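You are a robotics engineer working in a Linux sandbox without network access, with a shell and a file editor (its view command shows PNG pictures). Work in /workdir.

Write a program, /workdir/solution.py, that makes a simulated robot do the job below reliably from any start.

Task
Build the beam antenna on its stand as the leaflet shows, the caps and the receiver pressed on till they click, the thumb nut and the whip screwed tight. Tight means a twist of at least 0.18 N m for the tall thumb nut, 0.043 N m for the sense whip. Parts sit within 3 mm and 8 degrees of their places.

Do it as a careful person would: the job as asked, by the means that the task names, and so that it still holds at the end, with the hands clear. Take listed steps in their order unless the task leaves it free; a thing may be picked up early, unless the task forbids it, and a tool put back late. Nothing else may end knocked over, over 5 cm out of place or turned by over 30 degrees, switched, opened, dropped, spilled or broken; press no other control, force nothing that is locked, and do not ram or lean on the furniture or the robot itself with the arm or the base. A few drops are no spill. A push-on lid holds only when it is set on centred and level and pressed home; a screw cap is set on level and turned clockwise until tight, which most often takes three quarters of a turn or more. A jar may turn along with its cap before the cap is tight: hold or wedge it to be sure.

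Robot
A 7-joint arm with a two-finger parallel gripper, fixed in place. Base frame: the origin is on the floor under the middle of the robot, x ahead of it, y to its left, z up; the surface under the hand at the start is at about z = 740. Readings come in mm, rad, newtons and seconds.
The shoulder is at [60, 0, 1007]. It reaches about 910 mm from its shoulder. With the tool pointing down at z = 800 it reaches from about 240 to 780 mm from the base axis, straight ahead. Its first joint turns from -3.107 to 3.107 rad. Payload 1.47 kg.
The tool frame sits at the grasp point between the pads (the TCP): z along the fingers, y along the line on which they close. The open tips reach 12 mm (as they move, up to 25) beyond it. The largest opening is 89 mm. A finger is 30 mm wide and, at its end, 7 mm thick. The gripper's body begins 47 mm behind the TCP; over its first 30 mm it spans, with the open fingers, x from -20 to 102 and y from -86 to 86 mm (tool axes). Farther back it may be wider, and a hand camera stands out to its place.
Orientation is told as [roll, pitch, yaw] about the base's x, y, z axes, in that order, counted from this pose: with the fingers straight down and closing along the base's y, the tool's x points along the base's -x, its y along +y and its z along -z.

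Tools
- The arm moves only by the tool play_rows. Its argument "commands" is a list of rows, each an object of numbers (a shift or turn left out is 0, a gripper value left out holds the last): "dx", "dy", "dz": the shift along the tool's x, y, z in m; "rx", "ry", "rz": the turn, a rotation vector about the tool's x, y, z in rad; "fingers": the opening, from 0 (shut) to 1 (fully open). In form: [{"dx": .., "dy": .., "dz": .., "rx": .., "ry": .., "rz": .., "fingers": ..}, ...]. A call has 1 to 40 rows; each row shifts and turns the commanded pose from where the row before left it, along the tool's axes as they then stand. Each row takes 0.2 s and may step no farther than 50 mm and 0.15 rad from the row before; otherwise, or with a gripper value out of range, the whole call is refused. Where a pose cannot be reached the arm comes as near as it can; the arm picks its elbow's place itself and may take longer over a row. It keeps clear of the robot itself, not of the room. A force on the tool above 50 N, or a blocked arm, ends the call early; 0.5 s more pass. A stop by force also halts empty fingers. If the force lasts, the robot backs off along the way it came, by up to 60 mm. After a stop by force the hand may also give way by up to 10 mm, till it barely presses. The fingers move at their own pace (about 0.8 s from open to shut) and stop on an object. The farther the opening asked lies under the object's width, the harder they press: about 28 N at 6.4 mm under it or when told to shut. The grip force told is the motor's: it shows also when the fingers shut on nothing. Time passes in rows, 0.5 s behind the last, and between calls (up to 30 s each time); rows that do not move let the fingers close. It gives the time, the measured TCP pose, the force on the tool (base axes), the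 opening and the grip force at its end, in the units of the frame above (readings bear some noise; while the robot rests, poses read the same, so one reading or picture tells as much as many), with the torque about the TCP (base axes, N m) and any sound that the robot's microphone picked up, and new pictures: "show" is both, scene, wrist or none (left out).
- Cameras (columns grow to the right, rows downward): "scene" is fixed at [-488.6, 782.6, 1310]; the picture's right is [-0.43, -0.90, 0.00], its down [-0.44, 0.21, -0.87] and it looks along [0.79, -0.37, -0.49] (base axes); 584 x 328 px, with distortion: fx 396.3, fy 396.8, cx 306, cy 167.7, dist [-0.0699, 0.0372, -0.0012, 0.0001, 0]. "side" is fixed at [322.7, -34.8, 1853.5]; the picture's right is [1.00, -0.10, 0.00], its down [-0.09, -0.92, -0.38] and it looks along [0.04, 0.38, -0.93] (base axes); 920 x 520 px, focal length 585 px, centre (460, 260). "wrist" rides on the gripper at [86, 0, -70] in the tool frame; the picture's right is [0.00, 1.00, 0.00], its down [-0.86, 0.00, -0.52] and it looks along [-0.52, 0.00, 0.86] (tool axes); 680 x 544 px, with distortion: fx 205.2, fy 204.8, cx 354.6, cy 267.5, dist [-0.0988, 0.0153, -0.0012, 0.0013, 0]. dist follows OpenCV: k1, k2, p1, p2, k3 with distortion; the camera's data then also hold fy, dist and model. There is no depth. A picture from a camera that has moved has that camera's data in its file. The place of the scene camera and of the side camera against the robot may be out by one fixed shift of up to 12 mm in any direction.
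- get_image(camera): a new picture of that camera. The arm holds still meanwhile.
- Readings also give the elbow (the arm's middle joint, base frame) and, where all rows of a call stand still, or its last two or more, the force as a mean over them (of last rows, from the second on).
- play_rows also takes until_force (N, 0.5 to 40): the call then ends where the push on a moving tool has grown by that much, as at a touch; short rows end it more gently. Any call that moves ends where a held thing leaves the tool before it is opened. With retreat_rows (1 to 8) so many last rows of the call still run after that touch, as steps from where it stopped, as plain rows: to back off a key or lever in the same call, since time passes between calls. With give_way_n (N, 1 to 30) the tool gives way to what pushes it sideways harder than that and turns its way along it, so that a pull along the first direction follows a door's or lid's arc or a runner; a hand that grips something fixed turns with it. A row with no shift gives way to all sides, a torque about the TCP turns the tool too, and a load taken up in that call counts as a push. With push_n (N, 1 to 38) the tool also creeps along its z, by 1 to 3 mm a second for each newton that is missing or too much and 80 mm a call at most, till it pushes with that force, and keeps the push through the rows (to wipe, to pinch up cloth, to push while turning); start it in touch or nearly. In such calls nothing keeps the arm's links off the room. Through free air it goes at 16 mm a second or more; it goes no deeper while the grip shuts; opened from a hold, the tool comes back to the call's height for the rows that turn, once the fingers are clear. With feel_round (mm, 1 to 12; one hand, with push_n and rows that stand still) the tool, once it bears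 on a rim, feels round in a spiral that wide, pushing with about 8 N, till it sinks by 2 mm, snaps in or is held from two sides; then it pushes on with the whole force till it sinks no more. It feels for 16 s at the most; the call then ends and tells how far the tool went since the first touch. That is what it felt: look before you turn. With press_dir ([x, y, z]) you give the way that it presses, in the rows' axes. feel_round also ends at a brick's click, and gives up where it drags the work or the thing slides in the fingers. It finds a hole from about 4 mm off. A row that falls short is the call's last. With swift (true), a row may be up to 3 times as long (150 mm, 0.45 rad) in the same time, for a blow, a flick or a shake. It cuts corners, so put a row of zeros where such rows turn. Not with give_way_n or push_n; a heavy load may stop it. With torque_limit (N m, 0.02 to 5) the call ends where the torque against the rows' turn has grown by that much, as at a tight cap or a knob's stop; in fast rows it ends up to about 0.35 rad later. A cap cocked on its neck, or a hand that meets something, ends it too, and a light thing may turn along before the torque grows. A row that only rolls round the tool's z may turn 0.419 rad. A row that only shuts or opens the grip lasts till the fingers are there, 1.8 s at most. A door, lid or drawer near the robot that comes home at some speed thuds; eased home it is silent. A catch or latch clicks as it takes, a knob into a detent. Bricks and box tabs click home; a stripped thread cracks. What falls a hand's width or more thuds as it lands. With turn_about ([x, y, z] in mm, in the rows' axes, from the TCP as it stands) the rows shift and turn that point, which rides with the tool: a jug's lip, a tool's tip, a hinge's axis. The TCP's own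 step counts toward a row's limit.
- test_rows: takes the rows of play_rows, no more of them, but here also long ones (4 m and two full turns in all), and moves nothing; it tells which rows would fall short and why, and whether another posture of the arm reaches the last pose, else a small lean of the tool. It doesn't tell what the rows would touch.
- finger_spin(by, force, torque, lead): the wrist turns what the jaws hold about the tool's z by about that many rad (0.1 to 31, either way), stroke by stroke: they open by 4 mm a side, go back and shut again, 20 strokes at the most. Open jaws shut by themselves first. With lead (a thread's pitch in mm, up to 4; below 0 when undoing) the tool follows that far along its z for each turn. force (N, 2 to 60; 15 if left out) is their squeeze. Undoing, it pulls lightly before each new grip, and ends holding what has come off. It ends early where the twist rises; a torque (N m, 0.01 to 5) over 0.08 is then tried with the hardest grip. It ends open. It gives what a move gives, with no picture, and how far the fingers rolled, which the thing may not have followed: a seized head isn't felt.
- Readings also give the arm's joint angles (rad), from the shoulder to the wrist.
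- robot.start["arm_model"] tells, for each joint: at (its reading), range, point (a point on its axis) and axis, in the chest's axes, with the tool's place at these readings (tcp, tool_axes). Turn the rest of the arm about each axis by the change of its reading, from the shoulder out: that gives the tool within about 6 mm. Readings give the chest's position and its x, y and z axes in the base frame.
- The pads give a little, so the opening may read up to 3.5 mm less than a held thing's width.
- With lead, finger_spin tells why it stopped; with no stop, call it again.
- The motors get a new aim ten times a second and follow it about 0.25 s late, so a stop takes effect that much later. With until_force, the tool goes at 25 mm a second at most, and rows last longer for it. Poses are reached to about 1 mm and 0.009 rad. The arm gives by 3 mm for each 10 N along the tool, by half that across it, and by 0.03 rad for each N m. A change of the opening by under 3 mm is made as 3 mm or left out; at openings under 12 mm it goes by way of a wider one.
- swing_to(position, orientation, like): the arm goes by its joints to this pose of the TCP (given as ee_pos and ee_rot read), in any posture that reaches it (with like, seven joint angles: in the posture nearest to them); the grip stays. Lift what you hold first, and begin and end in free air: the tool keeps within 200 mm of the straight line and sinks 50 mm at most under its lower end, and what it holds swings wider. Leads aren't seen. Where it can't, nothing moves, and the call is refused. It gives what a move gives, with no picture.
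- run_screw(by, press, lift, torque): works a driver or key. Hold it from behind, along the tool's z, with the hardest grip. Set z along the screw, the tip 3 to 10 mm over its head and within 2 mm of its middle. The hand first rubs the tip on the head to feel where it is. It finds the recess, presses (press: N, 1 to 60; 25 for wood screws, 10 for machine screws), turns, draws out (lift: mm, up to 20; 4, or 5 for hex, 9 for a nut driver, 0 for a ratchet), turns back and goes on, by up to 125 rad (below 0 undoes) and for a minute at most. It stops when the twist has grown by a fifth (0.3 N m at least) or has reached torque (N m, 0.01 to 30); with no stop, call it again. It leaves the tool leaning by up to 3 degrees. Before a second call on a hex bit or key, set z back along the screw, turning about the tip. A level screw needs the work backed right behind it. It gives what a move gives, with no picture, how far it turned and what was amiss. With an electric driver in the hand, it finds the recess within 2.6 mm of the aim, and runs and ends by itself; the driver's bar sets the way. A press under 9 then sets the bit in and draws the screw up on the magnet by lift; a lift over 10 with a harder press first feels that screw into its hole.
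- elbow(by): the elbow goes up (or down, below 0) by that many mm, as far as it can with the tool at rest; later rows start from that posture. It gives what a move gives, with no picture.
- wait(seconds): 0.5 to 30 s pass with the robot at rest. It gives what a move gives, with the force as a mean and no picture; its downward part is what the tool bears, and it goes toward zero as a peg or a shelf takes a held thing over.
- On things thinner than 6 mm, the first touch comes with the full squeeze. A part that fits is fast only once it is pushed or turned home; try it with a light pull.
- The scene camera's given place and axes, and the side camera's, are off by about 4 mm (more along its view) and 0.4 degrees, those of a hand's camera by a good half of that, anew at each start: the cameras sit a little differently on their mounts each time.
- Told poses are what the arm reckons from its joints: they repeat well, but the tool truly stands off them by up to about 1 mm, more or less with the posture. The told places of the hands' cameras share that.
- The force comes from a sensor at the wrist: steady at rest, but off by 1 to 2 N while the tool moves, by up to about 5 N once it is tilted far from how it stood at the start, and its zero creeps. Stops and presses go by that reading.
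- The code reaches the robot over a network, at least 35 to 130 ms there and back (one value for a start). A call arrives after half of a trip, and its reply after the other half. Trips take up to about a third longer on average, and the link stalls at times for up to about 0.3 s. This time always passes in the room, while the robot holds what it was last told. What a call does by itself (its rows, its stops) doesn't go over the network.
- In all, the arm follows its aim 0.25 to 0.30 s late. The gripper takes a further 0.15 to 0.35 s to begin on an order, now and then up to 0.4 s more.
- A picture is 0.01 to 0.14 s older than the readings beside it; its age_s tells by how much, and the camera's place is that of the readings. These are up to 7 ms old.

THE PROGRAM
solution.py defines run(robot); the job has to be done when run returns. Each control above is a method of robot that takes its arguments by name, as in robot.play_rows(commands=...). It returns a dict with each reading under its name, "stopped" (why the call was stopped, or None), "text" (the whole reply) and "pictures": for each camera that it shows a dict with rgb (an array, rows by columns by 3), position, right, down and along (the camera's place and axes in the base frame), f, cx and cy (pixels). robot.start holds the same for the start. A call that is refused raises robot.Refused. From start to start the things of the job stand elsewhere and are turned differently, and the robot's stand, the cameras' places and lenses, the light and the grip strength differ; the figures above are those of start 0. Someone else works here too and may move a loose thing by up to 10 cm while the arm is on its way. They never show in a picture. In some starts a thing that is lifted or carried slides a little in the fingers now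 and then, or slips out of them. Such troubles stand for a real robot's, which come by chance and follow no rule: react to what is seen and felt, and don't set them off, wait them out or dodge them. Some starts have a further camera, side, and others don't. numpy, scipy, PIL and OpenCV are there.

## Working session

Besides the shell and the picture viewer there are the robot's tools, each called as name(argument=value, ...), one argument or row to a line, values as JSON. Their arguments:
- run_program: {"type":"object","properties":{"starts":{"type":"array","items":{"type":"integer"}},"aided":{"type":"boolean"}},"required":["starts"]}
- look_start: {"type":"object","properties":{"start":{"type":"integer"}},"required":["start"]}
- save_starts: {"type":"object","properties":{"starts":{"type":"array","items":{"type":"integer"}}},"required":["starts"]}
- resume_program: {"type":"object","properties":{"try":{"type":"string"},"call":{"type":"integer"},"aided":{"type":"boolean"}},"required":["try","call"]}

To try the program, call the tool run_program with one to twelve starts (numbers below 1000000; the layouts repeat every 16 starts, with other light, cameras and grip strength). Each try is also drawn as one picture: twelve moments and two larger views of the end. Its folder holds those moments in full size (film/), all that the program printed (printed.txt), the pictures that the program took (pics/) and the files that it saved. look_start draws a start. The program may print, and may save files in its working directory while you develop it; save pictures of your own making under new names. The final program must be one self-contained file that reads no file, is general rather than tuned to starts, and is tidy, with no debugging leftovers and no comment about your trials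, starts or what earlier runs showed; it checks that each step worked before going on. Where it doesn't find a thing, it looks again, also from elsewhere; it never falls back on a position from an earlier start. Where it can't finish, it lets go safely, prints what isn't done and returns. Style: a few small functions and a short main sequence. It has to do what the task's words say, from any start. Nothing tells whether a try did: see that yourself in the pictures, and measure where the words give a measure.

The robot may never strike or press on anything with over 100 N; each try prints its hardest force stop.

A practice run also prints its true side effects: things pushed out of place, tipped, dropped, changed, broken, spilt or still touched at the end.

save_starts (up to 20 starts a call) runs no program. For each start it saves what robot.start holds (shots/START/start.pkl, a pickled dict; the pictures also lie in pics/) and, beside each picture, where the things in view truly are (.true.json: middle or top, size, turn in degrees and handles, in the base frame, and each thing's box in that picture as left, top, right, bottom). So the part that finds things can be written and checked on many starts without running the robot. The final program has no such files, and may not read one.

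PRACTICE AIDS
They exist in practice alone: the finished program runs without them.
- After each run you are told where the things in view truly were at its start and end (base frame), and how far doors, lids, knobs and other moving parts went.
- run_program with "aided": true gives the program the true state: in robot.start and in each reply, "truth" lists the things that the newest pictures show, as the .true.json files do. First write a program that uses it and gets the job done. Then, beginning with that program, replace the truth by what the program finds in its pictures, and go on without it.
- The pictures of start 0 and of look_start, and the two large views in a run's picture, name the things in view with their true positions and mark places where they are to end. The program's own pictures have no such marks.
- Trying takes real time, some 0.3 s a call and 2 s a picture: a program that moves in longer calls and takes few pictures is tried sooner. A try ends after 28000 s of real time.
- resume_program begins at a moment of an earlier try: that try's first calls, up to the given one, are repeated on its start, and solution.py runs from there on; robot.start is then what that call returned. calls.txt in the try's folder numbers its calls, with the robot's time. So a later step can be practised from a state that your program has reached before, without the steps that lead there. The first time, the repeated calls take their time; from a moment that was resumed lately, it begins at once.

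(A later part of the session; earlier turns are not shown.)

```bash
cd /workdir; cat src/3_vision*
```

```text
# ---------------------------------------------------------------- seeing

SEEN = 0.25                                 # the least match that counts as seeing a thing
VIVID = 2.5 * np.eye(3) - 0.5               # brings out hues, which shadows leave alone
LOOSE = (20, 20, 0.3, 0.003, 0.003, 1)      # how unsure the place and turn of a thing on the table are


class Camera:
    """What all pictures share: how far the camera sits off its told place, and the table's colour."""

    def __init__(self):
        self.offset, self.table = np.zeros(6), None

    def balance(self, views):
        """Takes the commonest colour in the middle of the arm's reach for the table's."""
        cells = grid((0, 0), 650, 10, TABLE).reshape(-1, 3)
        cells = cells[(abs(norm(cells[:, :2], axis=1) - 530) < 120) & (abs(bearing(cells.T) - 20) < 40)]
        pixels = [(view, view.project(cells)) for view in views]
        self.table = np.median(np.vstack([view.colours(uv[uv[:, 0] > 0, None])[:, 0] for view, uv in pixels
                                          if uv.max() > 0]), axis=0)
        for view in views:
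            view.balance()


class View:
    """A picture of the wrist camera."""

    def __init__(self, camera, reply):
        picture = reply['pictures']['wrist']
        self.camera, self.lens = camera, np.array(picture['dist'])
        axes = Rotation.from_matrix(np.c_[picture['right'], picture['down'], picture['along']]).as_matrix()
        self.told = pose(picture['position'], axes)
        self.focal, self.middle = np.array([picture['f'], picture['fy']]), np.array([picture['cx'], picture['cy']])
        self.opening = reply['opening']
        colours = [0.25 if self.opening > 60 else UNKNOWN] * 2 + [0.25] * 4 + [UNKNOWN] * 3     # the pads mirror near things
        solids = [Solid(b - 1.8 * Z, colour) for b, colour in zip(hand_boxes(self.opening), colours)]
        self.hand = Thing(Kind('hand', solids), tool_pose(reply))
        self.image = picture['rgb'].astype(np.float32)
        if camera.table is not None:
            self.balance()

    def balance(self):
        """Turns the colours into multiples of the table's, whatever the exposure."""
        self.image /= self.camera.table
        small = cv2.resize(self.image, None, fx=1 / 8, fy=1 / 8, interpolation=cv2.INTER_AREA)
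        gain = small.mean(2)
        plain = (np.ptp(small, axis=2) < 0.04 * gain) & (abs(gain - 1) < 0.3)
        self.image /= np.median(gain[plain]) if plain.mean() > 0.05 else 1

    @property
    def T(self):
        return self.told @ pose(self.camera.offset[:3], Rotation.from_rotvec(self.camera.offset[3:]).as_matrix())

    def project(self, points):
        """Pixel places of points; those out of sight come out at -1."""
        c = apply(inv(self.T), points)
        x, y = (c[:, :2] / np.maximum(c[:, 2:], 1e-3)).T
        r, (k1, k2, p1, p2, k3) = x * x + y * y, self.lens
        g = 1 + r * (k1 + r * (k2 + r * k3))
        uv = np.c_[x * g + 2 * p1 * x * y + p2 * (r + 2 * x * x), y * g + p1 * (r + 2 * y * y) + 2 * p2 * x * y]
        uv = uv * self.focal + self.middle
        seen = (r < 3.6) & (uv > 6).all(1) & (uv < np.array(self.image.shape[1::-1]) * [1, 0.78] - 6).all(1)
        return np.where(seen[:, None], uv, -1)

    def colours(self, uv):
        uv = uv.astype(np.float32)
        return cv2.remap(self.image, uv[..., 0], uv[..., 1], cv2.INTER_CUBIC)

    def trace(self, points, things):
        """The colour expected in the direction of each point, and how far behind the point it lies."""
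        eye = self.T[:3, 3]
        distance = norm(points - eye, axis=1)
        rays = (points - eye) / distance[:, None]
        depth, colour = cast([*things, self.hand], eye, rays)
        hits = apply(inv(self.hand.T), eye + depth[:, None] * rays)
        colour[(abs(hits) < (16, self.opening / 2 + 0.5, 30)).all(1)] *= min(self.opening / 48, 1)    # the fingers' shade
        return colour, depth - distance


def edge_points(thing, view):
    """Points every few pixels along the edges of a thing that face the view: places, directions and weights."""
    eye = apply(inv(thing.T), view.T[:3, 3])
    edges, faces = np.vstack([s.edges for s in thing.solids]), np.vstack([s.faces for s in thing.solids])
    facing = np.einsum('ijk,ik->ij', faces, eye - edges[:, 0]) > 0
    sharp = (faces[:, 0] * faces[:, 1]).sum(1) < 0.8
    edges = edges[(facing[:, 0] != facing[:, 1]) | (facing[:, 0] & sharp)]
    along, sight = edges[:, 1] - edges[:, 0], edges.mean(1) - eye
    length = norm(np.cross(along, sight), axis=1) / (sight ** 2).sum(1) * view.focal[0] / 2.5
    counts = np.clip(length.round(), 1, 80).astype(int)
    share, i = np.concatenate([(np.arange(n) + 0.5) / n for n in counts]), np.repeat(np.arange(len(edges)), counts)
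    return apply(thing.T, edges[i, 0] + share[:, None] * along[i]), along[i] @ thing.T[:3, :3].T, (length / counts)[i]


class Outline:
    """The edge points of a thing that a view should show, with the colours on their two sides."""

    def __init__(self, thing, view, others, focus=None):
        points, along, weight = edge_points(thing, view)
        sight = points - view.T[:3, 3]
        across = np.cross(sight, along)
        across *= (norm(sight, axis=1) / view.focal[0] / (norm(across, axis=1) + 1e-9))[:, None]
        keep = (view.project(points + 2 * across)[:, 0] > 0) & (view.project(points - 2 * across)[:, 0] > 0)
        keep &= (weight > 0.05) & (focus is None or norm(points - focus, axis=1) < 90)
        points, along, across, weight = points[keep], along[keep], across[keep], weight[keep]
        colours, behind = view.trace(np.vstack([points, points - across, points + across]), [thing, *others])
        shade = 1 - 0.35 * np.exp(-abs(behind) / 50) * (colours == 1).all(1)
        sides = (colours * shade[:, None]).reshape(3, -1, 3)[1:] @ VIVID
        keep = (behind[:len(points)] > -0.5) & (norm(sides[1] - sides[0], axis=1) > 0.15)
        self.view, self.points, self.sides, self.weight = view, points[keep], sides[:, keep], weight[keep]
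        self.outward = np.round(np.clip(np.diff(behind.reshape(3, -1)[1:, keep], axis=0)[0] / 6, -1, 1))
        self.uv = view.project(self.points)
        slopes = np.dstack([view.project(self.points + 0.01 * axis) - self.uv for axis in (X, Y, Z)]) / 0.01
        normal = np.einsum('ijk,ik->ij', slopes, along[keep])[:, ::-1] * [1, -1]
        self.normal = normal / (norm(normal, axis=1) * np.sign(np.einsum('ij,ijk,ik->i', normal, slopes, across[keep])))[:, None]
        self.slope = np.einsum('ij,ijk->ik', self.normal, slopes)

    def profiles(self, steps):
        return self.view.colours(self.uv[:, None] + np.asarray(steps)[:, None] * self.normal[:, None]) @ VIVID

    def misses(self, reach):
        """How many pixels off each point the real edge lies, and how much that finding is worth."""
        steps = np.arange(-reach - 1.5, reach + 1.6, 0.5)
        change = self.sides[1] - self.sides[0]
        level = np.einsum('ijk,ik->ij', self.profiles(steps), change / norm(change, axis=1)[:, None])
        rise, steps = level[:, 4:] - level[:, :-4], steps[2:-2]
        k = (rise * (1 - 0.4 * (steps / (reach + 0.5)) ** 2))[:, 1:-1].argmax(1) + 1
        a, b, c = (rise[np.arange(len(k)), k + j] for j in (-1, 0, 1))
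        miss = steps[k] + 0.25 * np.clip((a - c) / np.minimum(a - 2 * b + c, -1e-6), -2, 2)
        return miss, self.weight * np.clip(b / 0.3, 0, 1) * (b > 0.12 * norm(change, axis=1)) / (1 + (4 * miss / reach) ** 2)

    def agreement(self):
        """How well the colours beside each point match those expected, from about 0 to 1."""
        real = self.profiles((-1.3, 1.3)).swapaxes(0, 1)
        a, b = real[1] - real[0], self.sides[1] - self.sides[0]
        alike = np.exp(-((real.mean(0) - self.sides.mean(0)) ** 2).sum(1) / 0.5)
        return alike * 2 * (a * b).sum(1) / (a * a + b * b).sum(1)


def outlines(thing, views, others, focus=None):
    others = [other for other in others if other is not thing]
    found = [Outline(thing, view, others, focus) for view in views]
    return [outline for outline in found if len(outline.points) > 4]


def best_views(thing, views, others):
    """The few views that show the most of a thing."""
    shown = sorted(outlines(thing, views, others), key=lambda outline: -outline.weight.sum())
    return [outline.view for outline in shown[:3] if outline.weight.sum() > 0.5 * shown[0].weight.sum()]


def equations(outline, centre, reach):
    """Normal equations for a small motion of the thing about centre, and for one of the camera on its mount.

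    They allow for the thing being a little larger or smaller than its model, and for blur swelling its outline.
    """
    miss, weight = outline.misses(reach)
    eye, g = outline.view.T, outline.slope
    spread = outline.points - outline.points.mean(0)
    J = np.c_[g, np.cross(outline.points - centre, g),
              -g @ eye[:3, :3], -np.cross(outline.points - eye[:3, 3], g) @ eye[:3, :3],
              miss, 0.3 * (spread * g).sum(1) / spread.std(), 0.5 * outline.outward]
    H = J.T @ (J * weight[:, None]) / 0.5
    H = H[:13, :13] - H[:13, 13:] @ inv(H[13:, 13:] + np.eye(2)) @ H[13:, :13]
    return H[:12, :12], H[:12, 12]


def nudge(thing, step, centre):
    thing.T = pose(centre + step[:3], Rotation.from_rotvec(step[3:]).as_matrix()) @ pose(-centre) @ thing.T


def match(thing, views, others, focus=None):
    """How well the views show the thing where it is thought to be, from about 0 to 1."""
    shown = outlines(thing, views, others, focus)
    return sum(o.agreement() @ o.weight for o in shown) / (sum(o.weight.sum() for o in shown) + 2)


def fit(thing, views, others, doubt=LOOSE, axes=np.eye(3), reaches=(6, 3, 2, 2), focus=None):
    """Moves the thing till its edges lie on those in the views; doubt is told along the given axes."""
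    frame = np.kron(np.eye(2), axes)
    prior, moved = frame @ np.diag(np.array(doubt) ** -2.0) @ frame.T, np.zeros(6)
    for reach in reaches:
        centre = thing.middle() if focus is None else focus
        H, g = prior, -prior @ moved
        for outline in outlines(thing, views, others, focus):
            a, b = equations(outline, centre, reach)
            H, g = H + a[:6, :6], g + b[:6]
        step = np.linalg.solve(H, g)
        nudge(thing, step, centre)
        moved += step
    return match(thing, views, others, focus)


def search(thing, views, others):
    """Fits a thing on the table from several starts around its pose, as its shadow may catch a single fit."""
    best = fit(thing, views, others, reaches=(10, 6, 3, 2))
    for angle, spin in zip(range(0, 1620, 135), (0, 0.25, -0.25) * 4):
        if best < 0.65:
            trial = Thing(thing.kind, thing.T)
            nudge(trial, np.r_[5 * turn(Z, angle)[:3, 0], spin * min(25 / thing.radius, 1) * Z], thing.middle())
            rating = fit(trial, views, others, reaches=(10, 6, 3, 2))
            if rating > best:
                best, thing.T = rating, trial.T
    return best


def support(thing, views, others):
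    """Like match, but summed up: each edge that the views bear out adds to it, and each other one takes from it."""
    return sum((o.agreement() - SEEN) @ o.weight for o in outlines(thing, views, others))


def settle(part, views, others):
    """Turns the receiver half round if the views speak for that, as its case is the same both ways."""
    twin, others = Thing(part.kind, part.T @ turn(Z, 180)), [other for other in others if other is not part]
    if part.kind is RECEIVER and support(twin, views, others) > support(part, views, others) + 1:
        part.T = twin.T


def grain(views, T):
    """How clearly the views show lines along the x axis of a pose, close around its origin."""
    cells = apply(T, grid((0, 0), 22, 0.5, 0))
    patches = [view.colours(view.project(cells.reshape(-1, 3)).reshape(*cells.shape[:2], 2)) for view in views]
    return (np.diff(np.median(np.mean(patches, axis=3), axis=2)) ** 2).sum()


def calibrate(views, things=(), reaches=(3, 2, 2, 2)):
    """Finds how the camera sits on its mount: from the fingers, and from things that several views show."""
    camera, n = views[0].camera, 6 * len(things)
    prior = np.r_[np.tile(LOOSE, len(things)), 4, 4, 4, 0.004, 0.004, 0.004] ** -2.0
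    moved = np.r_[np.zeros(n), camera.offset]
    for reach in reaches:
        H, g = np.diag(prior), -prior * moved
        for view in views:
            a, b = equations(Outline(view.hand, view, []), view.hand.T[:3, 3], reach)
            H[n:, n:] += a[6:, 6:] / len(views)
            g[n:] += b[6:] / len(views)
        for k, thing in enumerate(things):
            i = np.r_[6 * k:6 * k + 6, n:n + 6]
            for outline in outlines(thing, [view for view in views if apart(view.T, thing.T) < 500], things):
                a, b = equations(outline, thing.T[:3, 3], reach)
                H[np.ix_(i, i)] += a
                g[i] += b
        step = np.linalg.solve(H, g)
        moved += step
        camera.offset = moved[n:].copy()
        for k, thing in enumerate(things):
            nudge(thing, step[6 * k:6 * k + 6], thing.T[:3, 3].copy())


def likeness(picture, colour):
    """How like a colour each pixel is, from 0 to 1."""
    grey, hue = picture.mean(2), colour - colour.mean()
    tint = picture - grey[..., None]
    if norm(hue) < 0.1:
        return np.clip(1.5 * (grey - 1) / (colour.mean() - 1) - 0.4, 0, 1) * np.exp(-(norm(tint, axis=2) / 0.2) ** 2)
    share = tint @ hue / norm(hue)
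    return np.clip(1.5 * share / norm(hue), 0, 1) * np.exp(40 * (share / (norm(tint, axis=2) + 1e-6) - 1))


def template(thing, radius):
    """A thing's main colour from above, and a kernel that rewards it where it should be and faults it just around."""
    height, colours = from_above([thing], grid((0, 0), radius + 15, 3, TABLE))
    low, shown = height < TABLE + 65, sorted(colours[height > TABLE], key=sum)
    main = shown[int(0.55 * len(shown))]
    body = np.uint8(low & (likeness(colours, main) > 0.5))
    gap = cv2.distanceTransform(1 - body, cv2.DIST_L2, 3)
    rim = low & (gap > np.where(height > TABLE, 0, 1.5)) & (gap < 4.5)
    return main, np.float32(body / body.sum() - rim / rim.sum())


class Map:
    """The views put together into one picture of the table from above, with the known things left out."""

    def __init__(self, views, centre, half, known):
        self.views, self.known, self.cells = views, list(known), grid(centre, half, 3, TABLE + 11)
        points, size, total, weights = self.cells.reshape(-1, 3), self.cells.shape[:2], 1e-3, 1e-3
        for view in views:
            uv, expected = view.project(points), np.ones(points.shape)
            seen = uv[:, 0] > 0
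            expected[seen], behind = view.trace(points[seen], known)
            seen[seen] = behind > 0
            colours, expected = view.colours(uv.reshape(*size, 2)), expected.reshape(*size, 3)
            colours[(expected != 1).any(2) & (norm(colours - expected, axis=2) < 0.25)] = 1
            inside = np.clip(cv2.distanceTransform(np.uint8(seen.reshape(size)), cv2.DIST_L2, 3) / 8, 0, 1) ** 4
            weight = (inside * (400 / norm(self.cells - view.T[:3, 3], axis=2)) ** 5)[..., None]
            total, weights = total + weight * colours, weights + weight
        self.picture = total / weights
        bare = (np.ptp(self.picture, axis=2) < 0.06) & (abs(self.picture.mean(2) - 1) < 0.2) & (weights[..., 0] > 0.01)
        self.on_table = cv2.blur(np.float32(bare), (61, 61)) > 0.2
        self.well_inside = self.cells[cv2.erode(np.uint8(bare), np.ones((31, 31))) > 0]

    def guesses(self, kind, rest, count):
        """The likeliest places for a kind in one way of lying, each with its poses that look alike from above."""
        corners = apply(rest, Thing(kind, rest).corners)
        low = corners[corners[:, 2] < 65, :2]
        centred, radius = shift(*-(low.min(0) + low.max(0)) / 2, TABLE) @ rest, norm(np.ptp(low, axis=0)) / 2
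        angles = np.linspace(0, 180, int(radius / 2.5) + 1, endpoint=False)
        colours, kernels = zip(*[template(Thing(kind, turn(Z, a) @ centred), radius) for a in angles])
        like = likeness(self.picture, colours[0]).astype(np.float32)
        scores = [cv2.filter2D(like, -1, kernel) for kernel in kernels]
        angle, score = angles[np.argmax(scores, axis=0)], np.max(scores, axis=0) * self.on_table
        for _ in range(count):
            v, u = np.unravel_index(score.argmax(), score.shape)
            if score[v, u] > 0.15:
                support = from_above(self.known, self.cells[None, None, v, u])[0].item() - TABLE
                place = shift(*self.cells[v, u, :2], support if support < 17 else 0)
                yield score[v, u], [place @ turn(Z, angle[v, u] + 360 * k / kind.turns) @ shift(slide) @ centred
                                    for k in range(kind.turns) for slide in kind.slides]
            cv2.circle(score, (int(u), int(v)), int(np.clip(radius / 4, 6, 15)), 0, -1)

    def candidates(self, kind, count):
        """Things of a kind fitted at the likeliest places, each with a rating. Upright is the likelier way to rest."""
        for way, rest in enumerate(kind.rests):
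            for score, poses in self.guesses(kind, rest, count):
                things = [Thing(kind, T) for T in poses]
                views = best_views(things[0], self.views, self.known)
                matches = [fit(thing, views, self.known, reaches=(10, 6, 3, 2)) for thing in things]
                yield max(matches) * min(score / 0.5, 1) * (0.65 if kind is CAP and way else 1), things[np.argmax(matches)]

    def find(self, kinds):
        """One thing for each entry of the list, as far as the views bear them out."""
        rated = [entry for kind in dict.fromkeys(kinds) for entry in self.candidates(kind, kinds.count(kind) + 2)]
        wanted, found = list(kinds), []
        for rating, thing in sorted(rated, key=lambda entry: -entry[0]):
            if rating > SEEN and thing.kind in wanted and not any(other.overlaps(thing) for other in self.known + found):
                wanted.remove(thing.kind)
                found.append(thing)
        return found
```

```bash
cd /workdir; cat src/4_arm* src/5_plan*
```

```text
# ---------------------------------------------------------------- moving

CARRY = TABLE + 135                         # how high the hand and its load travel
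DOWN = turn(X, 180)                         # fingers down, camera ahead


@lru_cache
def hand_points(opening):
    boxes = hand_boxes(opening)
    return np.vstack([cloud(boxes[:6], 5), cloud(boxes[6:], 12)])


def lifted(T, points):
    """The pose raised so that the points it carries clear the carrying height."""
    return shift(z=max(0, CARRY - apply(T, points)[:, 2].min())) @ T


class Relief:
    """How high the things stand over each 2 mm cell of the table."""

    def __init__(self, things):
        self.cells = grid((350, 100), 800, 2, TABLE)
        self.heights = {0: np.float32(self.cells[..., 2])}
        for thing in things:
            corners = apply(thing.T, thing.corners)
            v, u = self.index(corners)
            window = np.s_[v.min():v.max() + 1, u.min():u.max() + 1]
            self.heights[0][window] = np.maximum(self.heights[0][window], from_above([thing], self.cells[window])[0])

    def index(self, points):
        u, v = np.clip(((points - self.cells[0, 0])[:, :2] / 2).round().astype(int), 0, len(self.cells) - 1).T
        return v, u

    def clearance(self, points, margin):
        """How high the lowest of the points is over all that lies within the margin around it."""
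        if margin not in self.heights:
            self.heights[margin] = cv2.dilate(self.heights[0], np.ones((margin + 1, margin + 1), np.uint8))
        return (points[:, 2] - self.heights[margin][self.index(points)]).min()

    def top(self, points, margin):
        """How high over the table anything stands within the margin around the points."""
        return -self.clearance(points * [1, 1, 0] + TABLE * Z, margin)


class Linkage:
    """The arm's joints: where they put the tool, and how they reach a pose."""
    UPPER, FORE, CRANK, TOOL = 297.67, 351.16, 76, 246.8      # link lengths
    UPPER_BEND, ELBOW_BEND = 0.1773, 0.3998                   # angles built into the links
    LEG = (1.1,) * 6 + (2.3,)                                 # how far each joint may turn in one swing

    def __init__(self, start):
        model, chest = start['arm_model'], pose(start['chest position'], np.transpose(start['chest axes']))
        self.at, (self.low, self.high) = np.array(model['at']), np.transpose(model['range'])
        self.pivots, self.axes = apply(chest, model['point']), model['axis'] @ chest[:3, :3].T
        self.tool = chest @ pose(model['tcp'], np.transpose(model['tool_axes']))

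    def place(self, q):
        """The tool's pose and points along the forearm and wrist, for the given joint angles."""
        T, pivots = np.eye(4), []
        for pivot, axis, angle in zip(self.pivots, self.axes, np.degrees(q - self.at)):
            pivots.append(apply(T, pivot))
            T = T @ pose(pivot) @ turn(axis, angle) @ pose(-pivot)
        return T @ self.tool, np.vstack([np.linspace(pivots[3], pivots[4], 6), pivots[6]])

    def solve(self, T, q7):
        """Joint angles, elbow up, for each roll of the tool; they hold where the returned misfit is zero."""
        R, crank = T[:3, :3], np.outer(np.cos(q7), T[:3, 0]) - np.outer(np.sin(q7), T[:3, 1])
        wrist, hinge = T[:3, 3] - self.TOOL * R[:, 2] - self.CRANK * crank - self.pivots[0], np.cross(crank, R[:, 2])
        cosine = ((wrist ** 2).sum(1) - self.UPPER ** 2 - self.FORE ** 2) / (2 * self.UPPER * self.FORE)
        q1, bend = np.arctan2(wrist[:, 1], wrist[:, 0]), np.arccos(np.clip(cosine, -1, 1))
        q2 = (np.arctan2(norm(wrist[:, :2], axis=1), wrist[:, 2]) - self.UPPER_BEND
              - np.arctan2(self.FORE * np.sin(bend), self.UPPER + self.FORE * np.cos(bend)))
        q4 = bend + self.ELBOW_BEND
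        fore = np.c_[np.sin(q2 + q4) * np.cos(q1), np.sin(q2 + q4) * np.sin(q1), np.cos(q2 + q4)]
        side = np.c_[-np.sin(q1), np.cos(q1), 0 * q1]
        q5 = np.arctan2((np.cross(side, hinge) * fore).sum(1), (side * hinge).sum(1))
        q6 = np.arctan2((np.cross(fore, R[:, 2]) * hinge).sum(1), fore @ R[:, 2])
        return np.c_[q1, q2, 0 * q1, q4, q5, q6, q7], (hinge * fore).sum(1)

    def postures(self, T, spare):
        """The joint angles that reach a pose; with spare, only those that keep well off the limits."""
        rolls, room = np.linspace(-3, 3, 61), 0.04 + 0.08 * spare
        misfit = self.solve(T, rolls)[1]
        i = np.nonzero(misfit[:-1] * misfit[1:] <= 0)[0]
        q = self.solve(T, rolls[i] + 0.1 * misfit[i] / (misfit[i] - misfit[i + 1] + 1e-12))[0]
        return q[((q > self.low + room) & (q < self.high - room)).all(1) & (q[:, 3] > self.ELBOW_BEND + 2 * room)]

    def clearance(self, q, relief, points):
        """How far the arm and the points that ride on its tool stay over the things."""
        T, forearm = self.place(q)
        return min(relief.clearance(apply(T, points), 20), relief.clearance(forearm, 50) - 55)

    def posture(self, T, relief, points, spare=True):
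        """The strain and angles of the easiest posture from which the tool can come straight down to a pose."""
        options = [(0.06 * top[6] ** 2 + 0.1 * top[4] ** 2 + max(-top[5], 0) + 0.15 / (q[3] - self.ELBOW_BEND) ** 2, top)
                   for q in self.postures(T, spare) if relief.clearance(self.place(q)[1], 50) > 72 + 16 * spare
                   for top in self.postures(lifted(T, points), spare)
                   if abs(top - q).max() < 1.1 - 0.3 * spare and self.clearance(top, relief, points) > 10 + 10 * spare]
        return min(options, key=lambda option: option[0], default=(np.inf, None))

    def route(self, start, end, relief, points):
        """Postures to pass through, with the shoulder raised on the way as far as it takes to clear all things."""
        for lifts in sorted(product((0, 0.25, 0.5), repeat=2), key=sum):
            stops, passed = [start, start - lifts[0] * np.eye(7)[1], end - lifts[1] * np.eye(7)[1], end], []
            for a, b in zip(stops, stops[1:]):
                passed += list(np.linspace(a, b, int(np.ceil((abs(b - a) / self.LEG).max() - 1e-3)) + 1)[1:])
            if all(self.clearance(q, relief, points) > 5 for a, b in zip(stops, stops[1:]) for q in np.linspace(a, b, 16)[1:]):
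                return passed[:-1] + [end]
        raise Setback('there is no clear way for the arm')


class Arm:
    """The robot, with the pose it was last sent to (aim) and the pose it reads (T)."""

    def __init__(self, robot):
        self.robot, self.linkage, self.camera = robot, Linkage(robot.start), Camera()
        self.reply, self.T = robot.start, tool_pose(robot.start)
        self.aim = self.T

    def call(self, control, **arguments):
        try:
            self.reply = getattr(self.robot, control)(**arguments)
        except self.robot.Refused as refusal:
            raise Refusal(str(refusal))
        self.T = tool_pose(self.reply)
        stop = self.reply['stopped']
        if stop and 'asked' not in stop:
            self.aim = self.T
            raise Setback(stop)

    def told(self, words):
        return words in self.reply['text']

    def follow(self, poses, **options):
        steps = [np.r_[(inv(A) @ B)[:3, 3] / 1000, twist(A, B)] for A, B in zip([self.aim, *poses], poses)]
        rows = [dict(zip(('dx', 'dy', 'dz', 'rx', 'ry', 'rz'), step.tolist())) for step in steps]
        self.call('play_rows', commands=rows, **options)

    def move(self, T, step=30, touch=None):
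        """Goes straight to a pose, or till it feels the force of touch; tells whether it felt that."""
        way, spin = T[:3, 3] - self.aim[:3, 3], twist(self.aim, T)
        n = int(np.clip(np.ceil(max(norm(way) / step, norm(spin) / 0.1)), 1, 40))
        poses = [pose(way * i / n) @ self.aim @ pose(axes=Rotation.from_rotvec(spin * i / n).as_matrix()) for i in range(1, n + 1)]
        self.follow(poses, **({'until_force': touch} if touch else {}))
        felt = bool(self.reply['stopped'])
        self.aim = pose(way * ((self.T - T)[:3, 3] @ way) / (way @ way)) @ T if felt else T
        return felt

    def feel(self, T, step, touch):
        """Goes to a pose by touch, trying on once if it is stopped well short; tells how far short it stays."""
        if self.move(T, step, touch) and apart(self.aim, T) > 5:
            self.move(T, 2, touch)
        return apart(self.aim, T)

    def swing(self, T, posture):
        """Goes to a pose by the joints; where the robot finds no way by itself, it is led along by rows."""
        angles = Rotation.from_matrix(T[:3, :3] * [-1, 1, -1]).as_euler('xyz')
        try:
            self.call('swing_to', position=T[:3, 3].tolist(), orientation=angles.tolist(), like=posture.tolist())
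        except Refusal:
            self.follow([self.linkage.place(q)[0] for q in np.linspace(self.reply['joint angles'], posture, 40)[1:]] + [T])
        self.aim = T

    def rise(self, points):
        if apart(lifted(self.aim, points), self.aim) > 1:
            self.move(lifted(self.aim, points))

    def travel(self, T, relief, points):
        """Goes up to the carrying height, and along at that height till it is over a pose."""
        self.rise(points)
        end = self.linkage.posture(T, relief, points, spare=False)[1]
        if end is None:
            raise Setback('a place is out of reach')
        for q in self.linkage.route(np.array(self.reply['joint angles']), end, relief, points):
            self.swing(lifted(T, points) if q is end else self.linkage.place(q)[0], q)

    def open(self, width):
        self.call('play_rows', commands=[{'fingers': min(width / 89, 1)}])

    def holds(self, width):
        return -3.5 < self.reply['opening'] - width < 2.5 and self.reply['finger_force'] > 8

    def look(self):
        self.call('play_rows', commands=[{}], show='wrist')
        return View(self.camera, self.reply)

# ---------------------------------------------------------------- planning

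SLACK = 14                                  # how much wider than a part the fingers open to take it
PADS = np.array(list(product((0, 4, -4, 8, -8, 11.5, -11.5), (0,), (8, 6.5, 5, 3))))    # the fingertips from a hold


@dataclass
class Plan:
    grip: np.ndarray        # the tool's pose in the part's frame
    width: float
    target: np.ndarray      # where the part is to go
    gap: float = 0          # how high over the target the fingers have to let go of it


def pad_places(start, end, width, mounting, squat):
    """Shifts of the pads over a hold that keep the hand off the table at both ends: cost, shift and gap, best first."""
    shifts = PADS - fingertip(width) * Z
    room, spare = ((hand_points(width + 3) @ T[2, :3]).min() + T[2, 3] - TABLE + shifts @ T[2, :3] for T in (start, end))
    cost, gap = (PADS[:, 0] / 10) ** 2 + ((8 - PADS[:, 2]) / 6) ** 2, np.maximum(1 - spare, 0)
    fitting = (room > 1) & (cost < 0.65 if mounting else gap <= 14 * squat)
    cost += 0.4 * np.maximum(2.9 - room, 0) + 2 * (gap > 0) + gap / 6
    return [(cost[i], shifts[i], gap[i]) for i in np.argsort(cost, kind='stable') if fitting[i]]


def grips(arm, part, targets, mounting):
    """Ways to hold a part that suit the targets, handiest first: awkwardness, grip, width, pad places and targets."""
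    kind, found, squat = part.kind, [], apply(targets[0], part.corners)[:, 2].max() < TABLE + 27
    holds = [(0, *hold) for hold in kind.holds] + [(1.5, *hold) for hold in kind.corner_holds if not mounting]
    for (weakness, point, axis, width), sign in product(holds, (1, -1)):
        across = sign * part.T[:3, :3] @ axis
        if abs(across[2]) < (0.25 if weakness else 0.12):
            ahead = np.cross(Z, across) / norm(across[:2])
            level = inv(part.T) @ pose(apply(part.T, point), np.c_[ahead, across, np.cross(ahead, across)])
            ends = np.array(targets) @ turn(Z, -bearing(axis) * kind.round)
            for pitch in np.arange(-75, 76, 7.5):
                grip = level @ turn(Y, pitch)
                tilt = np.degrees(np.arccos(np.clip(-ends[0, 2] @ grip[:, 2], -1, 1)))
                if tilt < 4 + (kind.lean if mounting else max(62, abs(pitch))):
                    cost = weakness + (pitch / 45) ** 2 + (tilt / 45) ** 2 + 0.2 * norm(twist(arm.T, part.T @ grip))
                    places = pad_places(part.T @ grip, ends[0] @ grip, width, mounting, squat)
                    found += [(cost, grip, width, places, ends)] if places else []
    return sorted(found, key=lambda way: way[0] + way[3][0][0])


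def best_pads(part, grip, width, places, target, relief):
    """The best of the pad places at which the hand touches nothing at either end: its cost and plan."""
    best, points = (np.inf, None), np.vstack([hand_points(width + SLACK), hand_points(width + 3)])
    for cost, slide, gap in places:
        if cost < best[0]:
            plan = Plan(grip @ pose(slide), width, target, gap)
            hand, there = apply(part.T @ plan.grip, points), shift(z=gap) @ target @ plan.grip
            if (relief.clearance(hand, 2) > 1 and relief.clearance(apply(there, hand_points(width + 8)), 0) > 0.5
                    and not part.touches(hand, 0.8)):
                best = min(best, (cost + 0.6 * (relief.clearance(hand, 6) < 1), plan), key=lambda entry: entry[0])
    return best


def in_reach(arm, part, plan, relief):
    load = np.vstack([hand_points(plan.width + SLACK), part.body(inv(plan.grip))])
    return all(arm.linkage.posture(T @ plan.grip, relief, load, spare=0.4)[1] is not None for T in (part.T, plan.target))


def plan_move(arm, part, targets, relief, mounting=False):
    """The best way to take a part and bring it to one of the targets, which differ only in their heading."""
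    known, least, best = {}, np.inf, None

    def strain(T, width):
        key = tuple(np.round(T[:3] * [20, 20, 20, 0.1]).flat)
        if key not in known:
            known[key] = arm.linkage.posture(T @ shift(z=5 - fingertip(width)), relief, hand_points(width + SLACK))[0]
        return known[key]

    for cost, grip, width, places, ends in grips(arm, part, targets, mounting):
        if cost + places[0][0] + 0.1 < least and (cost := cost + strain(part.T @ grip, width)) + places[0][0] < least:
            strains = [strain(end @ grip, width) for end in ends]
            for i in np.argsort(strains)[:3]:
                if cost + strains[i] + places[0][0] < least:
                    extra, plan = best_pads(part, grip, width, places, ends[i], relief)
                    if cost + strains[i] + extra < least and in_reach(arm, part, plan, relief):
                        least, best = cost + strains[i] + extra, plan
    return best


def headings(place, rest=np.eye(4), step=30):
    return [place @ turn(Z, a) @ rest for a in range(0, 360, step)]


def seatings(kind, seat):
    """The poses in which a part may sit on its seat."""
    return headings(seat, step=30 if kind.round else 180 if kind in ELEMENTS else 360)


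def free_spots(part, table, taken):
    """Roomy places among the given points of the table, best first."""
    cells, (v, u) = taken.cells[..., :2], taken.index(table)
    inside = cv2.fillConvexPoly(np.zeros(cells.shape[:2], np.uint8), cv2.convexHull(np.int32(np.c_[u, v])), 1)
    room = 2 * cv2.distanceTransform(np.uint8(taken.heights[0] == TABLE), cv2.DIST_L2, 3)
    worth = 200 + np.minimum(room, 75) - ((norm(cells, axis=2) - 500) / 40) ** 2 - norm(cells - part.T[:2, 3], axis=2) / 40
    worth *= cv2.erode(inside, np.ones((9, 9))) * (room > 32)
    for _ in range(16):
        v, u = np.unravel_index(worth.argmax(), worth.shape)
        if worth[v, u] > 0:
            yield pose(taken.cells[v, u])
        cv2.circle(worth, (int(u), int(v)), 25, 0, -1)


def plan_staging(arm, part, relief, table, taken, rest, suits):
    """Poses on one free spot, resting in the given way, that suit what comes next and that the part can be put in."""
    for spot in free_spots(part, table, taken):
        poses = [T for T in headings(spot, rest) if taken.top(part.body(T), 20) == 0]
        if poses and plan_move(arm, part, poses, relief):
            if part.kind.round and rest[2, 2] == 1:
                poses = poses if suits(poses[0]) else []
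            else:
                poses = [T for T in poses if suits(T)]
            if poses and plan_move(arm, part, poses, relief):
                return poses
    return None


def covered(part, T, relief):
    """Whether something would hang over a part."""
    body = part.body(T)
    return relief.top(body, 12) > body[:, 2].min() - TABLE + 48


def plan_drawing_out(arm, part, others):
    """A hold that the hand can slide into from the side, and the place in the open to which it slides back."""
    relief, bare = Relief(others), Relief([])
    if relief.top(part.body(part.T), 30) == 0:
        return None
    for _, grip, width, places, _ in grips(arm, part, [part.T], False):
        plan = best_pads(part, grip, width, places, part.T, bare)[1]
        for sign in (1, -1) if plan else ():
            hand = apply(part.T @ plan.grip, hand_points(width + SLACK))
            load = np.vstack([hand, part.body(shift(z=3) @ part.T)])
            for way in np.outer(sign * np.arange(0, 240, 10), np.cross(Z, (part.T @ grip)[:3, 1])):
                if part.touches(hand + way, 0.8) or any(other.touches(load + way, 2) for other in others):
                    break
                plan.target = pose(way) @ part.T
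                if relief.clearance(load + way, 32) > 0 and in_reach(arm, part, plan, relief):
                    return plan
    return None


def plan_squeeze(arm, antenna, others):
    """A nearly level pose with one finger over the receiver and one under the boom, and the pose to come in from."""
    around, relief, hand = Relief(others), Relief([antenna, *others]), hand_points(72)
    for yaw, dip in product((10, 18, 25), (12, 16, 20)):
        T = antenna.T @ shift(SOCKET + 13, 0, 77) @ turn(Z, -yaw) @ turn(X, -90 - dip) @ turn(Z, 180) @ shift(z=-fingertip(56))
        before = T @ shift(z=-50)
        if (min(around.clearance(apply(T, hand), 6), relief.clearance(apply(before, hand), 6)) > 3
                and np.isfinite(arm.linkage.posture(before, relief, hand)[0])):
            return T, before
    raise Setback('there is no room to press the receiver on')
```

```bash
cd /workdir; cat src/6_job*
```

```text
# ---------------------------------------------------------------- the job

HOVER = 45                                      # how high over its grip the hand takes a last look at a part
NEARLY = (3, 3, 0.4, 0.003, 0.003, 0.02)        # how unsure the pose of the antenna is, once it has been seen
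SEARCH = [(0, 0)] + [turn(Z, 137.5 * i)[:2, 0] * (0.4 + 0.13 * i) for i in range(1, 20)]


class Job:
    """What is known of the table, what is in the hand, and what is still to do."""

    def __init__(self, robot):
        self.arm, self.steps = Arm(robot), list(STEPS)
        self.things = [Thing(ROBOT, pose(self.arm.linkage.pivots[0] * [1, 1, 0] + TABLE * Z))]
        self.table = self.antenna = self.held = self.plan = self.taken_from = None
        self.rounds = 0

    def besides(self, *things):
        return [thing for thing in self.things if thing not in things]

    def missing(self):
        kinds = [STAND, LEAFLET, HOLDER] + [kind for kind, _ in self.steps]
        for thing in self.things[1:]:
            kinds.remove(thing.kind)
        return kinds

    def turns(self):
        """The known parts in the order of their steps, each with the number of steps before it."""
        turns = {}
        for i, (kind, seat) in enumerate(self.steps):
            parts = [thing for thing in self.besides(*turns) if thing.kind is kind]
            if parts:
                turns[min(parts, key=lambda part: apart(part.T, self.antenna.T @ seat))] = i
        return turns

    def entered(self, part, seat):
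        return any(apart(part.T, T) < part.kind.astray and norm(twist(part.T, T)) < 0.35
                   for T in seatings(part.kind, self.antenna.T @ seat))

    def built(self, count):
        """The antenna as it will be after so many more steps."""
        antenna = Thing(STAND, self.antenna.T)
        antenna.add(self.antenna.solids[len(STAND.solids):])
        antenna.add([solid.moved(seat) for kind, seat in self.steps[:count] for solid in kind.solids])
        return antenna

    def load(self):
        """Points that fill the hand and what it holds, in the tool frame."""
        points = hand_points(round(self.arm.reply['opening']))
        return np.vstack([points, self.held.body(inv(self.plan.grip))]) if self.held else points

    def travel(self, T):
        self.arm.travel(T, Relief(self.besides(self.held)), self.load())


def look_round(job):
    """Pictures of the whole table from above; each round takes them from other places."""
    job.rounds += 1
    job.arm.open(89)
    views = []
    for heading in np.arange(-60, 81, 35) + (0, 17, -12)[(job.rounds - 1) % 3]:
        out, pitch = (480, 20) if job.rounds % 2 else (440, 12)
        job.travel(job.things[0].T @ turn(Z, heading) @ shift(out, 0, 275) @ DOWN @ turn(Y, pitch))
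        views.append(job.arm.look())
    if job.arm.camera.table is None:
        job.arm.camera.balance(views)
        calibrate(views, reaches=(12, 8, 4, 2))
    return views


def find_missing(job, views):
    for large in (True, False):
        kinds = [kind for kind in job.missing() if (kind in (STAND, LEAFLET, HOLDER, BOOM)) == large]
        if kinds:
            chart = Map(views, (400, 100), 800, job.things)
            job.things += chart.find(kinds)
            job.table = np.vstack([chart.well_inside, *[thing.T[:3, 3] for thing in job.things[1:]]])


def study_stand(job, views):
    """Looks at the stand from close by, which gives its heading and calibrates the camera."""
    stand = next((thing for thing in job.things if thing.kind is STAND), None)
    if stand is None:
        raise Setback('the stand is not to be seen')
    outward, near = pose(stand.T[:3, 3]) @ turn(Z, bearing(stand.T[:3, 3])), []
    for heading in (80, 0, -80):
        job.travel(outward @ shift(-20, 0, 150) @ turn(Z, heading) @ DOWN)
        near.append(job.arm.look())
    fit(stand, near, job.things)
    guesses = [pose(stand.T[:3, 3], outward[:3, :3]) @ turn(Z, a) for a in np.arange(-180, 0, 0.5)]
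    stand.T = max(guesses, key=lambda T: grain(near, T @ shift(z=58)))
    calibrate(views + near, [thing for thing in job.things if thing.kind in (STAND, BOOM, *ELEMENTS)])
    for thing in job.things[1:]:
        fit(thing, best_views(thing, views + near, job.things), job.things, reaches=(3, 2))
    job.antenna = stand


def over_seat(job, views):
    """The part of the present step where it rests on or in its seat, if the views show it there."""
    kind, seat = job.steps[0]
    parts = [Thing(kind, job.antenna.T @ shift(z=height) @ seat) for height in np.arange(0, kind.entry, 6)]
    views = best_views(parts[0], views, job.things)
    ratings = [fit(part, views, job.things, (1, 1, 3, 0.02, 0.02, 0.02), reaches=(3, 2, 2)) for part in parts]
    return [parts[np.argmax(ratings)]] if max(ratings) > 0.4 else []


def survey(job):
    """Finds all things anew, with a second round of pictures if some are missing."""
    views = look_round(job)
    job.things = [thing for thing in job.things if thing.kind in (ROBOT, LEAFLET) or thing is job.antenna]
    if job.antenna:
        fit(job.antenna, best_views(job.antenna, views, job.things), job.things, reaches=(12, 8, 4, 2))
        job.things += over_seat(job, views)
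    find_missing(job, views)
    if job.missing():
        views += look_round(job)
        find_missing(job, views)
    if job.antenna is None:
        study_stand(job, views)


def locate(job, part):
    """Finds a part again from close by, also if it has been moved."""
    view, others = job.arm.look(), job.besides(part)
    found = [(search(part, [view], others) + 0.08, part)]
    found += [(search(thing, [view], others), thing)
              for _, thing in Map([view], part.T[:3, 3], 160, others).candidates(part.kind, 2)]
    rating, best = max((entry for entry in found if not any(other.overlaps(entry[1]) for other in others)),
                       key=lambda entry: entry[0], default=(0, None))
    if rating < SEEN + 0.05:
        raise Setback(f'the {part.kind.name} is not where it was')
    part.T = best.T


def grasp(job, part, targets, mounting=False):
    """Shuts the fingers on a part in a way that suits one of the targets."""
    arm, relief = job.arm, Relief(job.besides(part))
    for look in range(5):
        plan = plan_move(arm, part, targets, relief, mounting)
        if plan is None:
            raise Setback(f'there is no way to take the {part.kind.name}')
        above = shift(z=HOVER) @ part.T @ plan.grip
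        if look and apart(above, arm.aim) < 15 and norm(twist(arm.aim, above)) < 0.3:
            break
        arm.rise(job.load())
        arm.open(plan.width + SLACK)
        job.travel(part.T @ plan.grip)
        arm.move(above)
        locate(job, part)
    else:
        raise Setback(f'the {part.kind.name} does not stay put')
    arm.move(above)
    short = arm.feel(part.T @ plan.grip, 5, 4)
    if short > 4:
        raise Setback(f'something is in the way of the {part.kind.name}')
    if arm.reply['stopped']:
        arm.move(shift(z=1) @ arm.aim)
    arm.open(0)
    if not arm.holds(plan.width):
        arm.open(plan.width + SLACK)
        raise Setback(f'the fingers missed the {part.kind.name}')
    offset = inv(part.T @ plan.grip) @ arm.T
    plan.grip = plan.grip @ shift(offset[0, 3], 0, offset[2, 3])
    job.held, job.plan, job.taken_from = part, plan, arm.aim


def carry(job, height):
    """Brings the held part to a height over its target, and sees there how it sits in the fingers."""
    arm, part, plan = job.arm, job.held, job.plan
    job.travel(plan.target @ plan.grip)
    arm.move(shift(z=height + 12) @ plan.target @ plan.grip)
    view = arm.look()
    part.T, doubt = arm.T @ inv(plan.grip), (1, 0.5, 2, 0.005, 0.04 if part.radius > 50 else 0.007, 0.005)
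    if fit(part, [view], job.things, doubt, arm.T[:3, :3], (10, 6, 3, 2, 2)) > SEEN / 2:
        plan.grip = inv(part.T) @ arm.T
    elif part.radius > 60 or not arm.holds(plan.width):
        raise Setback(f'the {part.kind.name} does not sit right in the fingers')
    return view


def release(job, slack):
    job.arm.open(job.plan.width + slack)
    job.held = None
    job.arm.move(shift(z=HOVER) @ job.arm.aim)


def restage(job, part, poses):
    """Moves a part to one of the given poses on the table."""
    grasp(job, part, poses)
    plan = job.plan
    carry(job, plan.gap)
    if job.arm.feel(shift(z=plan.gap - 2) @ plan.target @ plan.grip, 2, 3) > 6:
        raise Setback(f'the {part.kind.name} met something on its way down')
    part.T = plan.target
    release(job, SLACK)


def draw_out(job, part, plan):
    """Slides the hand in from the side to a part that cannot be taken from above, and draws it into the open."""
    arm, way = job.arm, plan.target @ inv(part.T)
    arm.rise(job.load())
    arm.open(plan.width + SLACK)
    job.travel(plan.target @ plan.grip)
    arm.feel(shift(z=2) @ plan.target @ plan.grip, 10, 4)
    fit(part, [arm.look()], job.things, (3, 3, 0.3, 0.003, 0.003, 0.1))
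    outside = way @ part.T @ plan.grip
    arm.move(outside)
    try:
        if arm.feel(part.T @ plan.grip, 5, 3) < 4:
            arm.open(0)
    finally:
        arm.move(shift(z=2) @ arm.aim)
        arm.move(shift(z=2) @ outside, 10)
    if not arm.holds(plan.width):
        raise Setback(f'the {part.kind.name} did not come out')
    job.plan, part.T = plan, way @ part.T
    release(job, SLACK)


def make_ready(job, part, seat, others):
    """Moves and turns a part on the table till it can go straight to its seat among the others; tells whether it can."""
    arm, kind, later = job.arm, part.kind, Relief(others)

    def mountable(T):
        return not covered(part, T, later) and plan_move(arm, Thing(kind, T), seatings(kind, job.antenna.T @ seat), later, True)

    @lru_cache
    def good_poses(x, y):
        return [[T for T in headings(shift(x, y, TABLE), rest) if mountable(T)] for rest in kind.rests]

    def turnable(T):
        return any(poses and plan_move(arm, Thing(kind, T), poses, later) for poses in good_poses(*T[:2, 3]))

    for _ in range(5):
        if job.entered(part, seat) or mountable(part.T):
            return True
        reserved = [Thing(ELBOW_ROOM, job.antenna.T)] if kind is WHIP else []
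        now, taken = Relief(job.besides(part)), Relief([*reserved, *others, *job.besides(part)])
        rests = sorted(kind.rests, key=lambda rest: -rest[2, :3] @ part.T[2, :3])
        ways = [(rest, suits) for suits in (mountable, turnable) for rest in rests if not covered(part, part.T, now)]
        if poses := next(filter(None, (plan_staging(arm, part, now, job.table, taken, *way) for way in ways)), None):
            restage(job, part, poses)
        elif plan := plan_drawing_out(arm, part, job.besides(part)):
            draw_out(job, part, plan)
        else:
            break
    return False


def lay_out(job):
    """Stands the screws up and moves the parts that the antenna would cover or that lie too far off."""
    turns = job.turns()
    for part, i in turns.items():
        remaining = [thing for thing in job.besides(job.antenna) if turns.get(thing, np.inf) > i]
        make_ready(job, part, job.steps[i][1], [job.built(i), *remaining])


def insert(job):
    """Lines the held part up over its seat and lowers it, feeling around till it finds its way in."""
    arm, plan, kind = job.arm, job.plan, job.held.kind
    view, seat = carry(job, kind.entry), inv(job.antenna.T) @ plan.target
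    if fit(job.antenna, [view], job.things, NEARLY, focus=plan.target[:3, 3]) < SEEN:
        raise Setback('the antenna is not where it was')
    for offset in SEARCH:
        goal = shift(*offset) @ job.antenna.T @ seat @ plan.grip
        over = shift(z=kind.entry + 2.5) @ goal
        arm.move(over)
        error = (over - arm.T)[:2, 3]
        arm.feel(shift(*error / 2, kind.bears - 1) @ goal, 2, 4)
        if arm.T[2, 3] - goal[2, 3] < kind.astray:
            return
        arm.move(over)
    raise Setback(f'the {kind.name} does not go on')


def press(job, seat):
    """Pushes a cap down till it clicks, leaning towards the stand so that the antenna does not tip."""
    arm, start = job.arm, job.arm.aim
    inward = -0.4 * np.sign(seat[0, 3]) * np.clip((abs(seat[0, 3]) - 70) / 100, 0, 1)
    for _ in range(20):
        arm.move(pose(job.antenna.T[:3, :3] @ (inward, -0.25, -0.7)) @ arm.aim)
        if arm.told('snap') or arm.reply['force'][2] > 20 or arm.T[2, 3] < start[2, 3] - 7:
            break
    clicked = arm.told('snap') or arm.reply['force'][2] > 20
    arm.move(shift(z=-1) @ start, 3)
    if not clicked:
        raise Setback('the cap did not click')


def screw(job, torque):
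    """Turns the held part clockwise till the twist has twice in a row risen to the torque."""
    arm, axis, stops = job.arm, job.arm.aim, 0
    for _ in range(10):
        arm.call('finger_spin', by=9.0, force=22, torque=torque, lead=1.0)
        arm.aim = arm.T
        stops = stops + 1 if arm.told('torque asked') else 0
        if stops == 2:
            return
        arm.move(shift(z=arm.T[2, 3] - axis[2, 3]) @ axis @ turn(Z, bearing((inv(axis) @ arm.T)[:, 0])))
    raise Setback('the thread does not tighten')


def squeeze(job, receiver):
    """Presses the receiver into its socket between the fingers, as a push from above would tip the stand."""
    arm = job.arm
    T, before = plan_squeeze(arm, job.antenna, job.besides(job.antenna, receiver))
    arm.rise(job.load())
    arm.open(72)
    job.travel(before)
    arm.move(before, 20)
    if arm.move(T, 4, 4) and arm.move(T, 2, 4):
        arm.move(before, 10)
        raise Setback('the fingers do not get round the receiver')
    arm.open(0)
    clicked = arm.told('snap') or 53 < arm.reply['opening'] < 56
    arm.open(72)
    arm.move(before, 10)
    if not clicked:
        raise Setback('the receiver did not click')


def inspect(job, part, seat):
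    """Checks by sight that the part sits on its seat, and where the antenna now stands."""
    view = job.arm.look()
    fit(job.antenna, [view], job.things, reaches=(10, 6, 3, 2))
    part.T = job.antenna.T @ seat
    rating = fit(part, [view], job.things, (1, 1, 5, 0.02, 0.02, 0.02))
    if rating < SEEN / 2 or apart(part.T, job.antenna.T @ seat) > 4:
        raise Setback(f'the {part.kind.name} does not sit on its seat')


def mount_next(job):
    kind, seat = job.steps[0]
    part = next((part for part in job.turns() if part.kind is kind), None)
    if part is None:
        raise Setback(f'the {kind.name} is not to be seen')
    if not make_ready(job, part, seat, job.besides(part)):
        raise Setback(f'there is no way to take the {kind.name}')
    grasp(job, part, seatings(kind, job.antenna.T @ seat), mounting=True)
    if not job.entered(part, seat):
        insert(job)
    job.taken_from, part.T = None, job.antenna.T @ seat
    if kind is CAP:
        press(job, seat)
    if kind in (NUT, WHIP):
        screw(job, 0.25 if kind is NUT else 0.075)
    release(job, 8)
    inspect(job, part, seat)
    if kind is RECEIVER:
        squeeze(job, part)
    job.things.remove(part)
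    job.antenna.add([solid.moved(seat) for solid in kind.solids])
    job.steps.pop(0)


def let_go(job):
    """Puts what is held back where it was taken from, unless it is on its seat, and lifts the hand clear."""
    arm = job.arm
    if job.held and job.taken_from is not None and arm.holds(job.plan.width):
        if apart(arm.aim, job.taken_from) > 20:
            job.travel(job.taken_from)
        arm.feel(shift(z=-1) @ job.taken_from, 4, 3)
    if job.held:
        release(job, 8)
    arm.rise(job.load())


def run(robot):
    job, setbacks = Job(robot), Counter()
    while job.steps and setbacks[len(job.steps)] < 7:
        try:
            let_go(job)
            survey(job)
            lay_out(job)
            while job.steps:
                mount_next(job)
        except Setback as setback:
            print('Starting the step anew:', setback)
            setbacks[len(job.steps)] += 1
    try:
        let_go(job)
        job.arm.move(shift(z=60) @ job.arm.aim)
    except Setback as setback:
        print('The hand could not be drawn back:', setback)
    print('Not mounted: ' + ', '.join(kind.name for kind, _ in job.steps) if job.steps else 'The antenna is built.')
```

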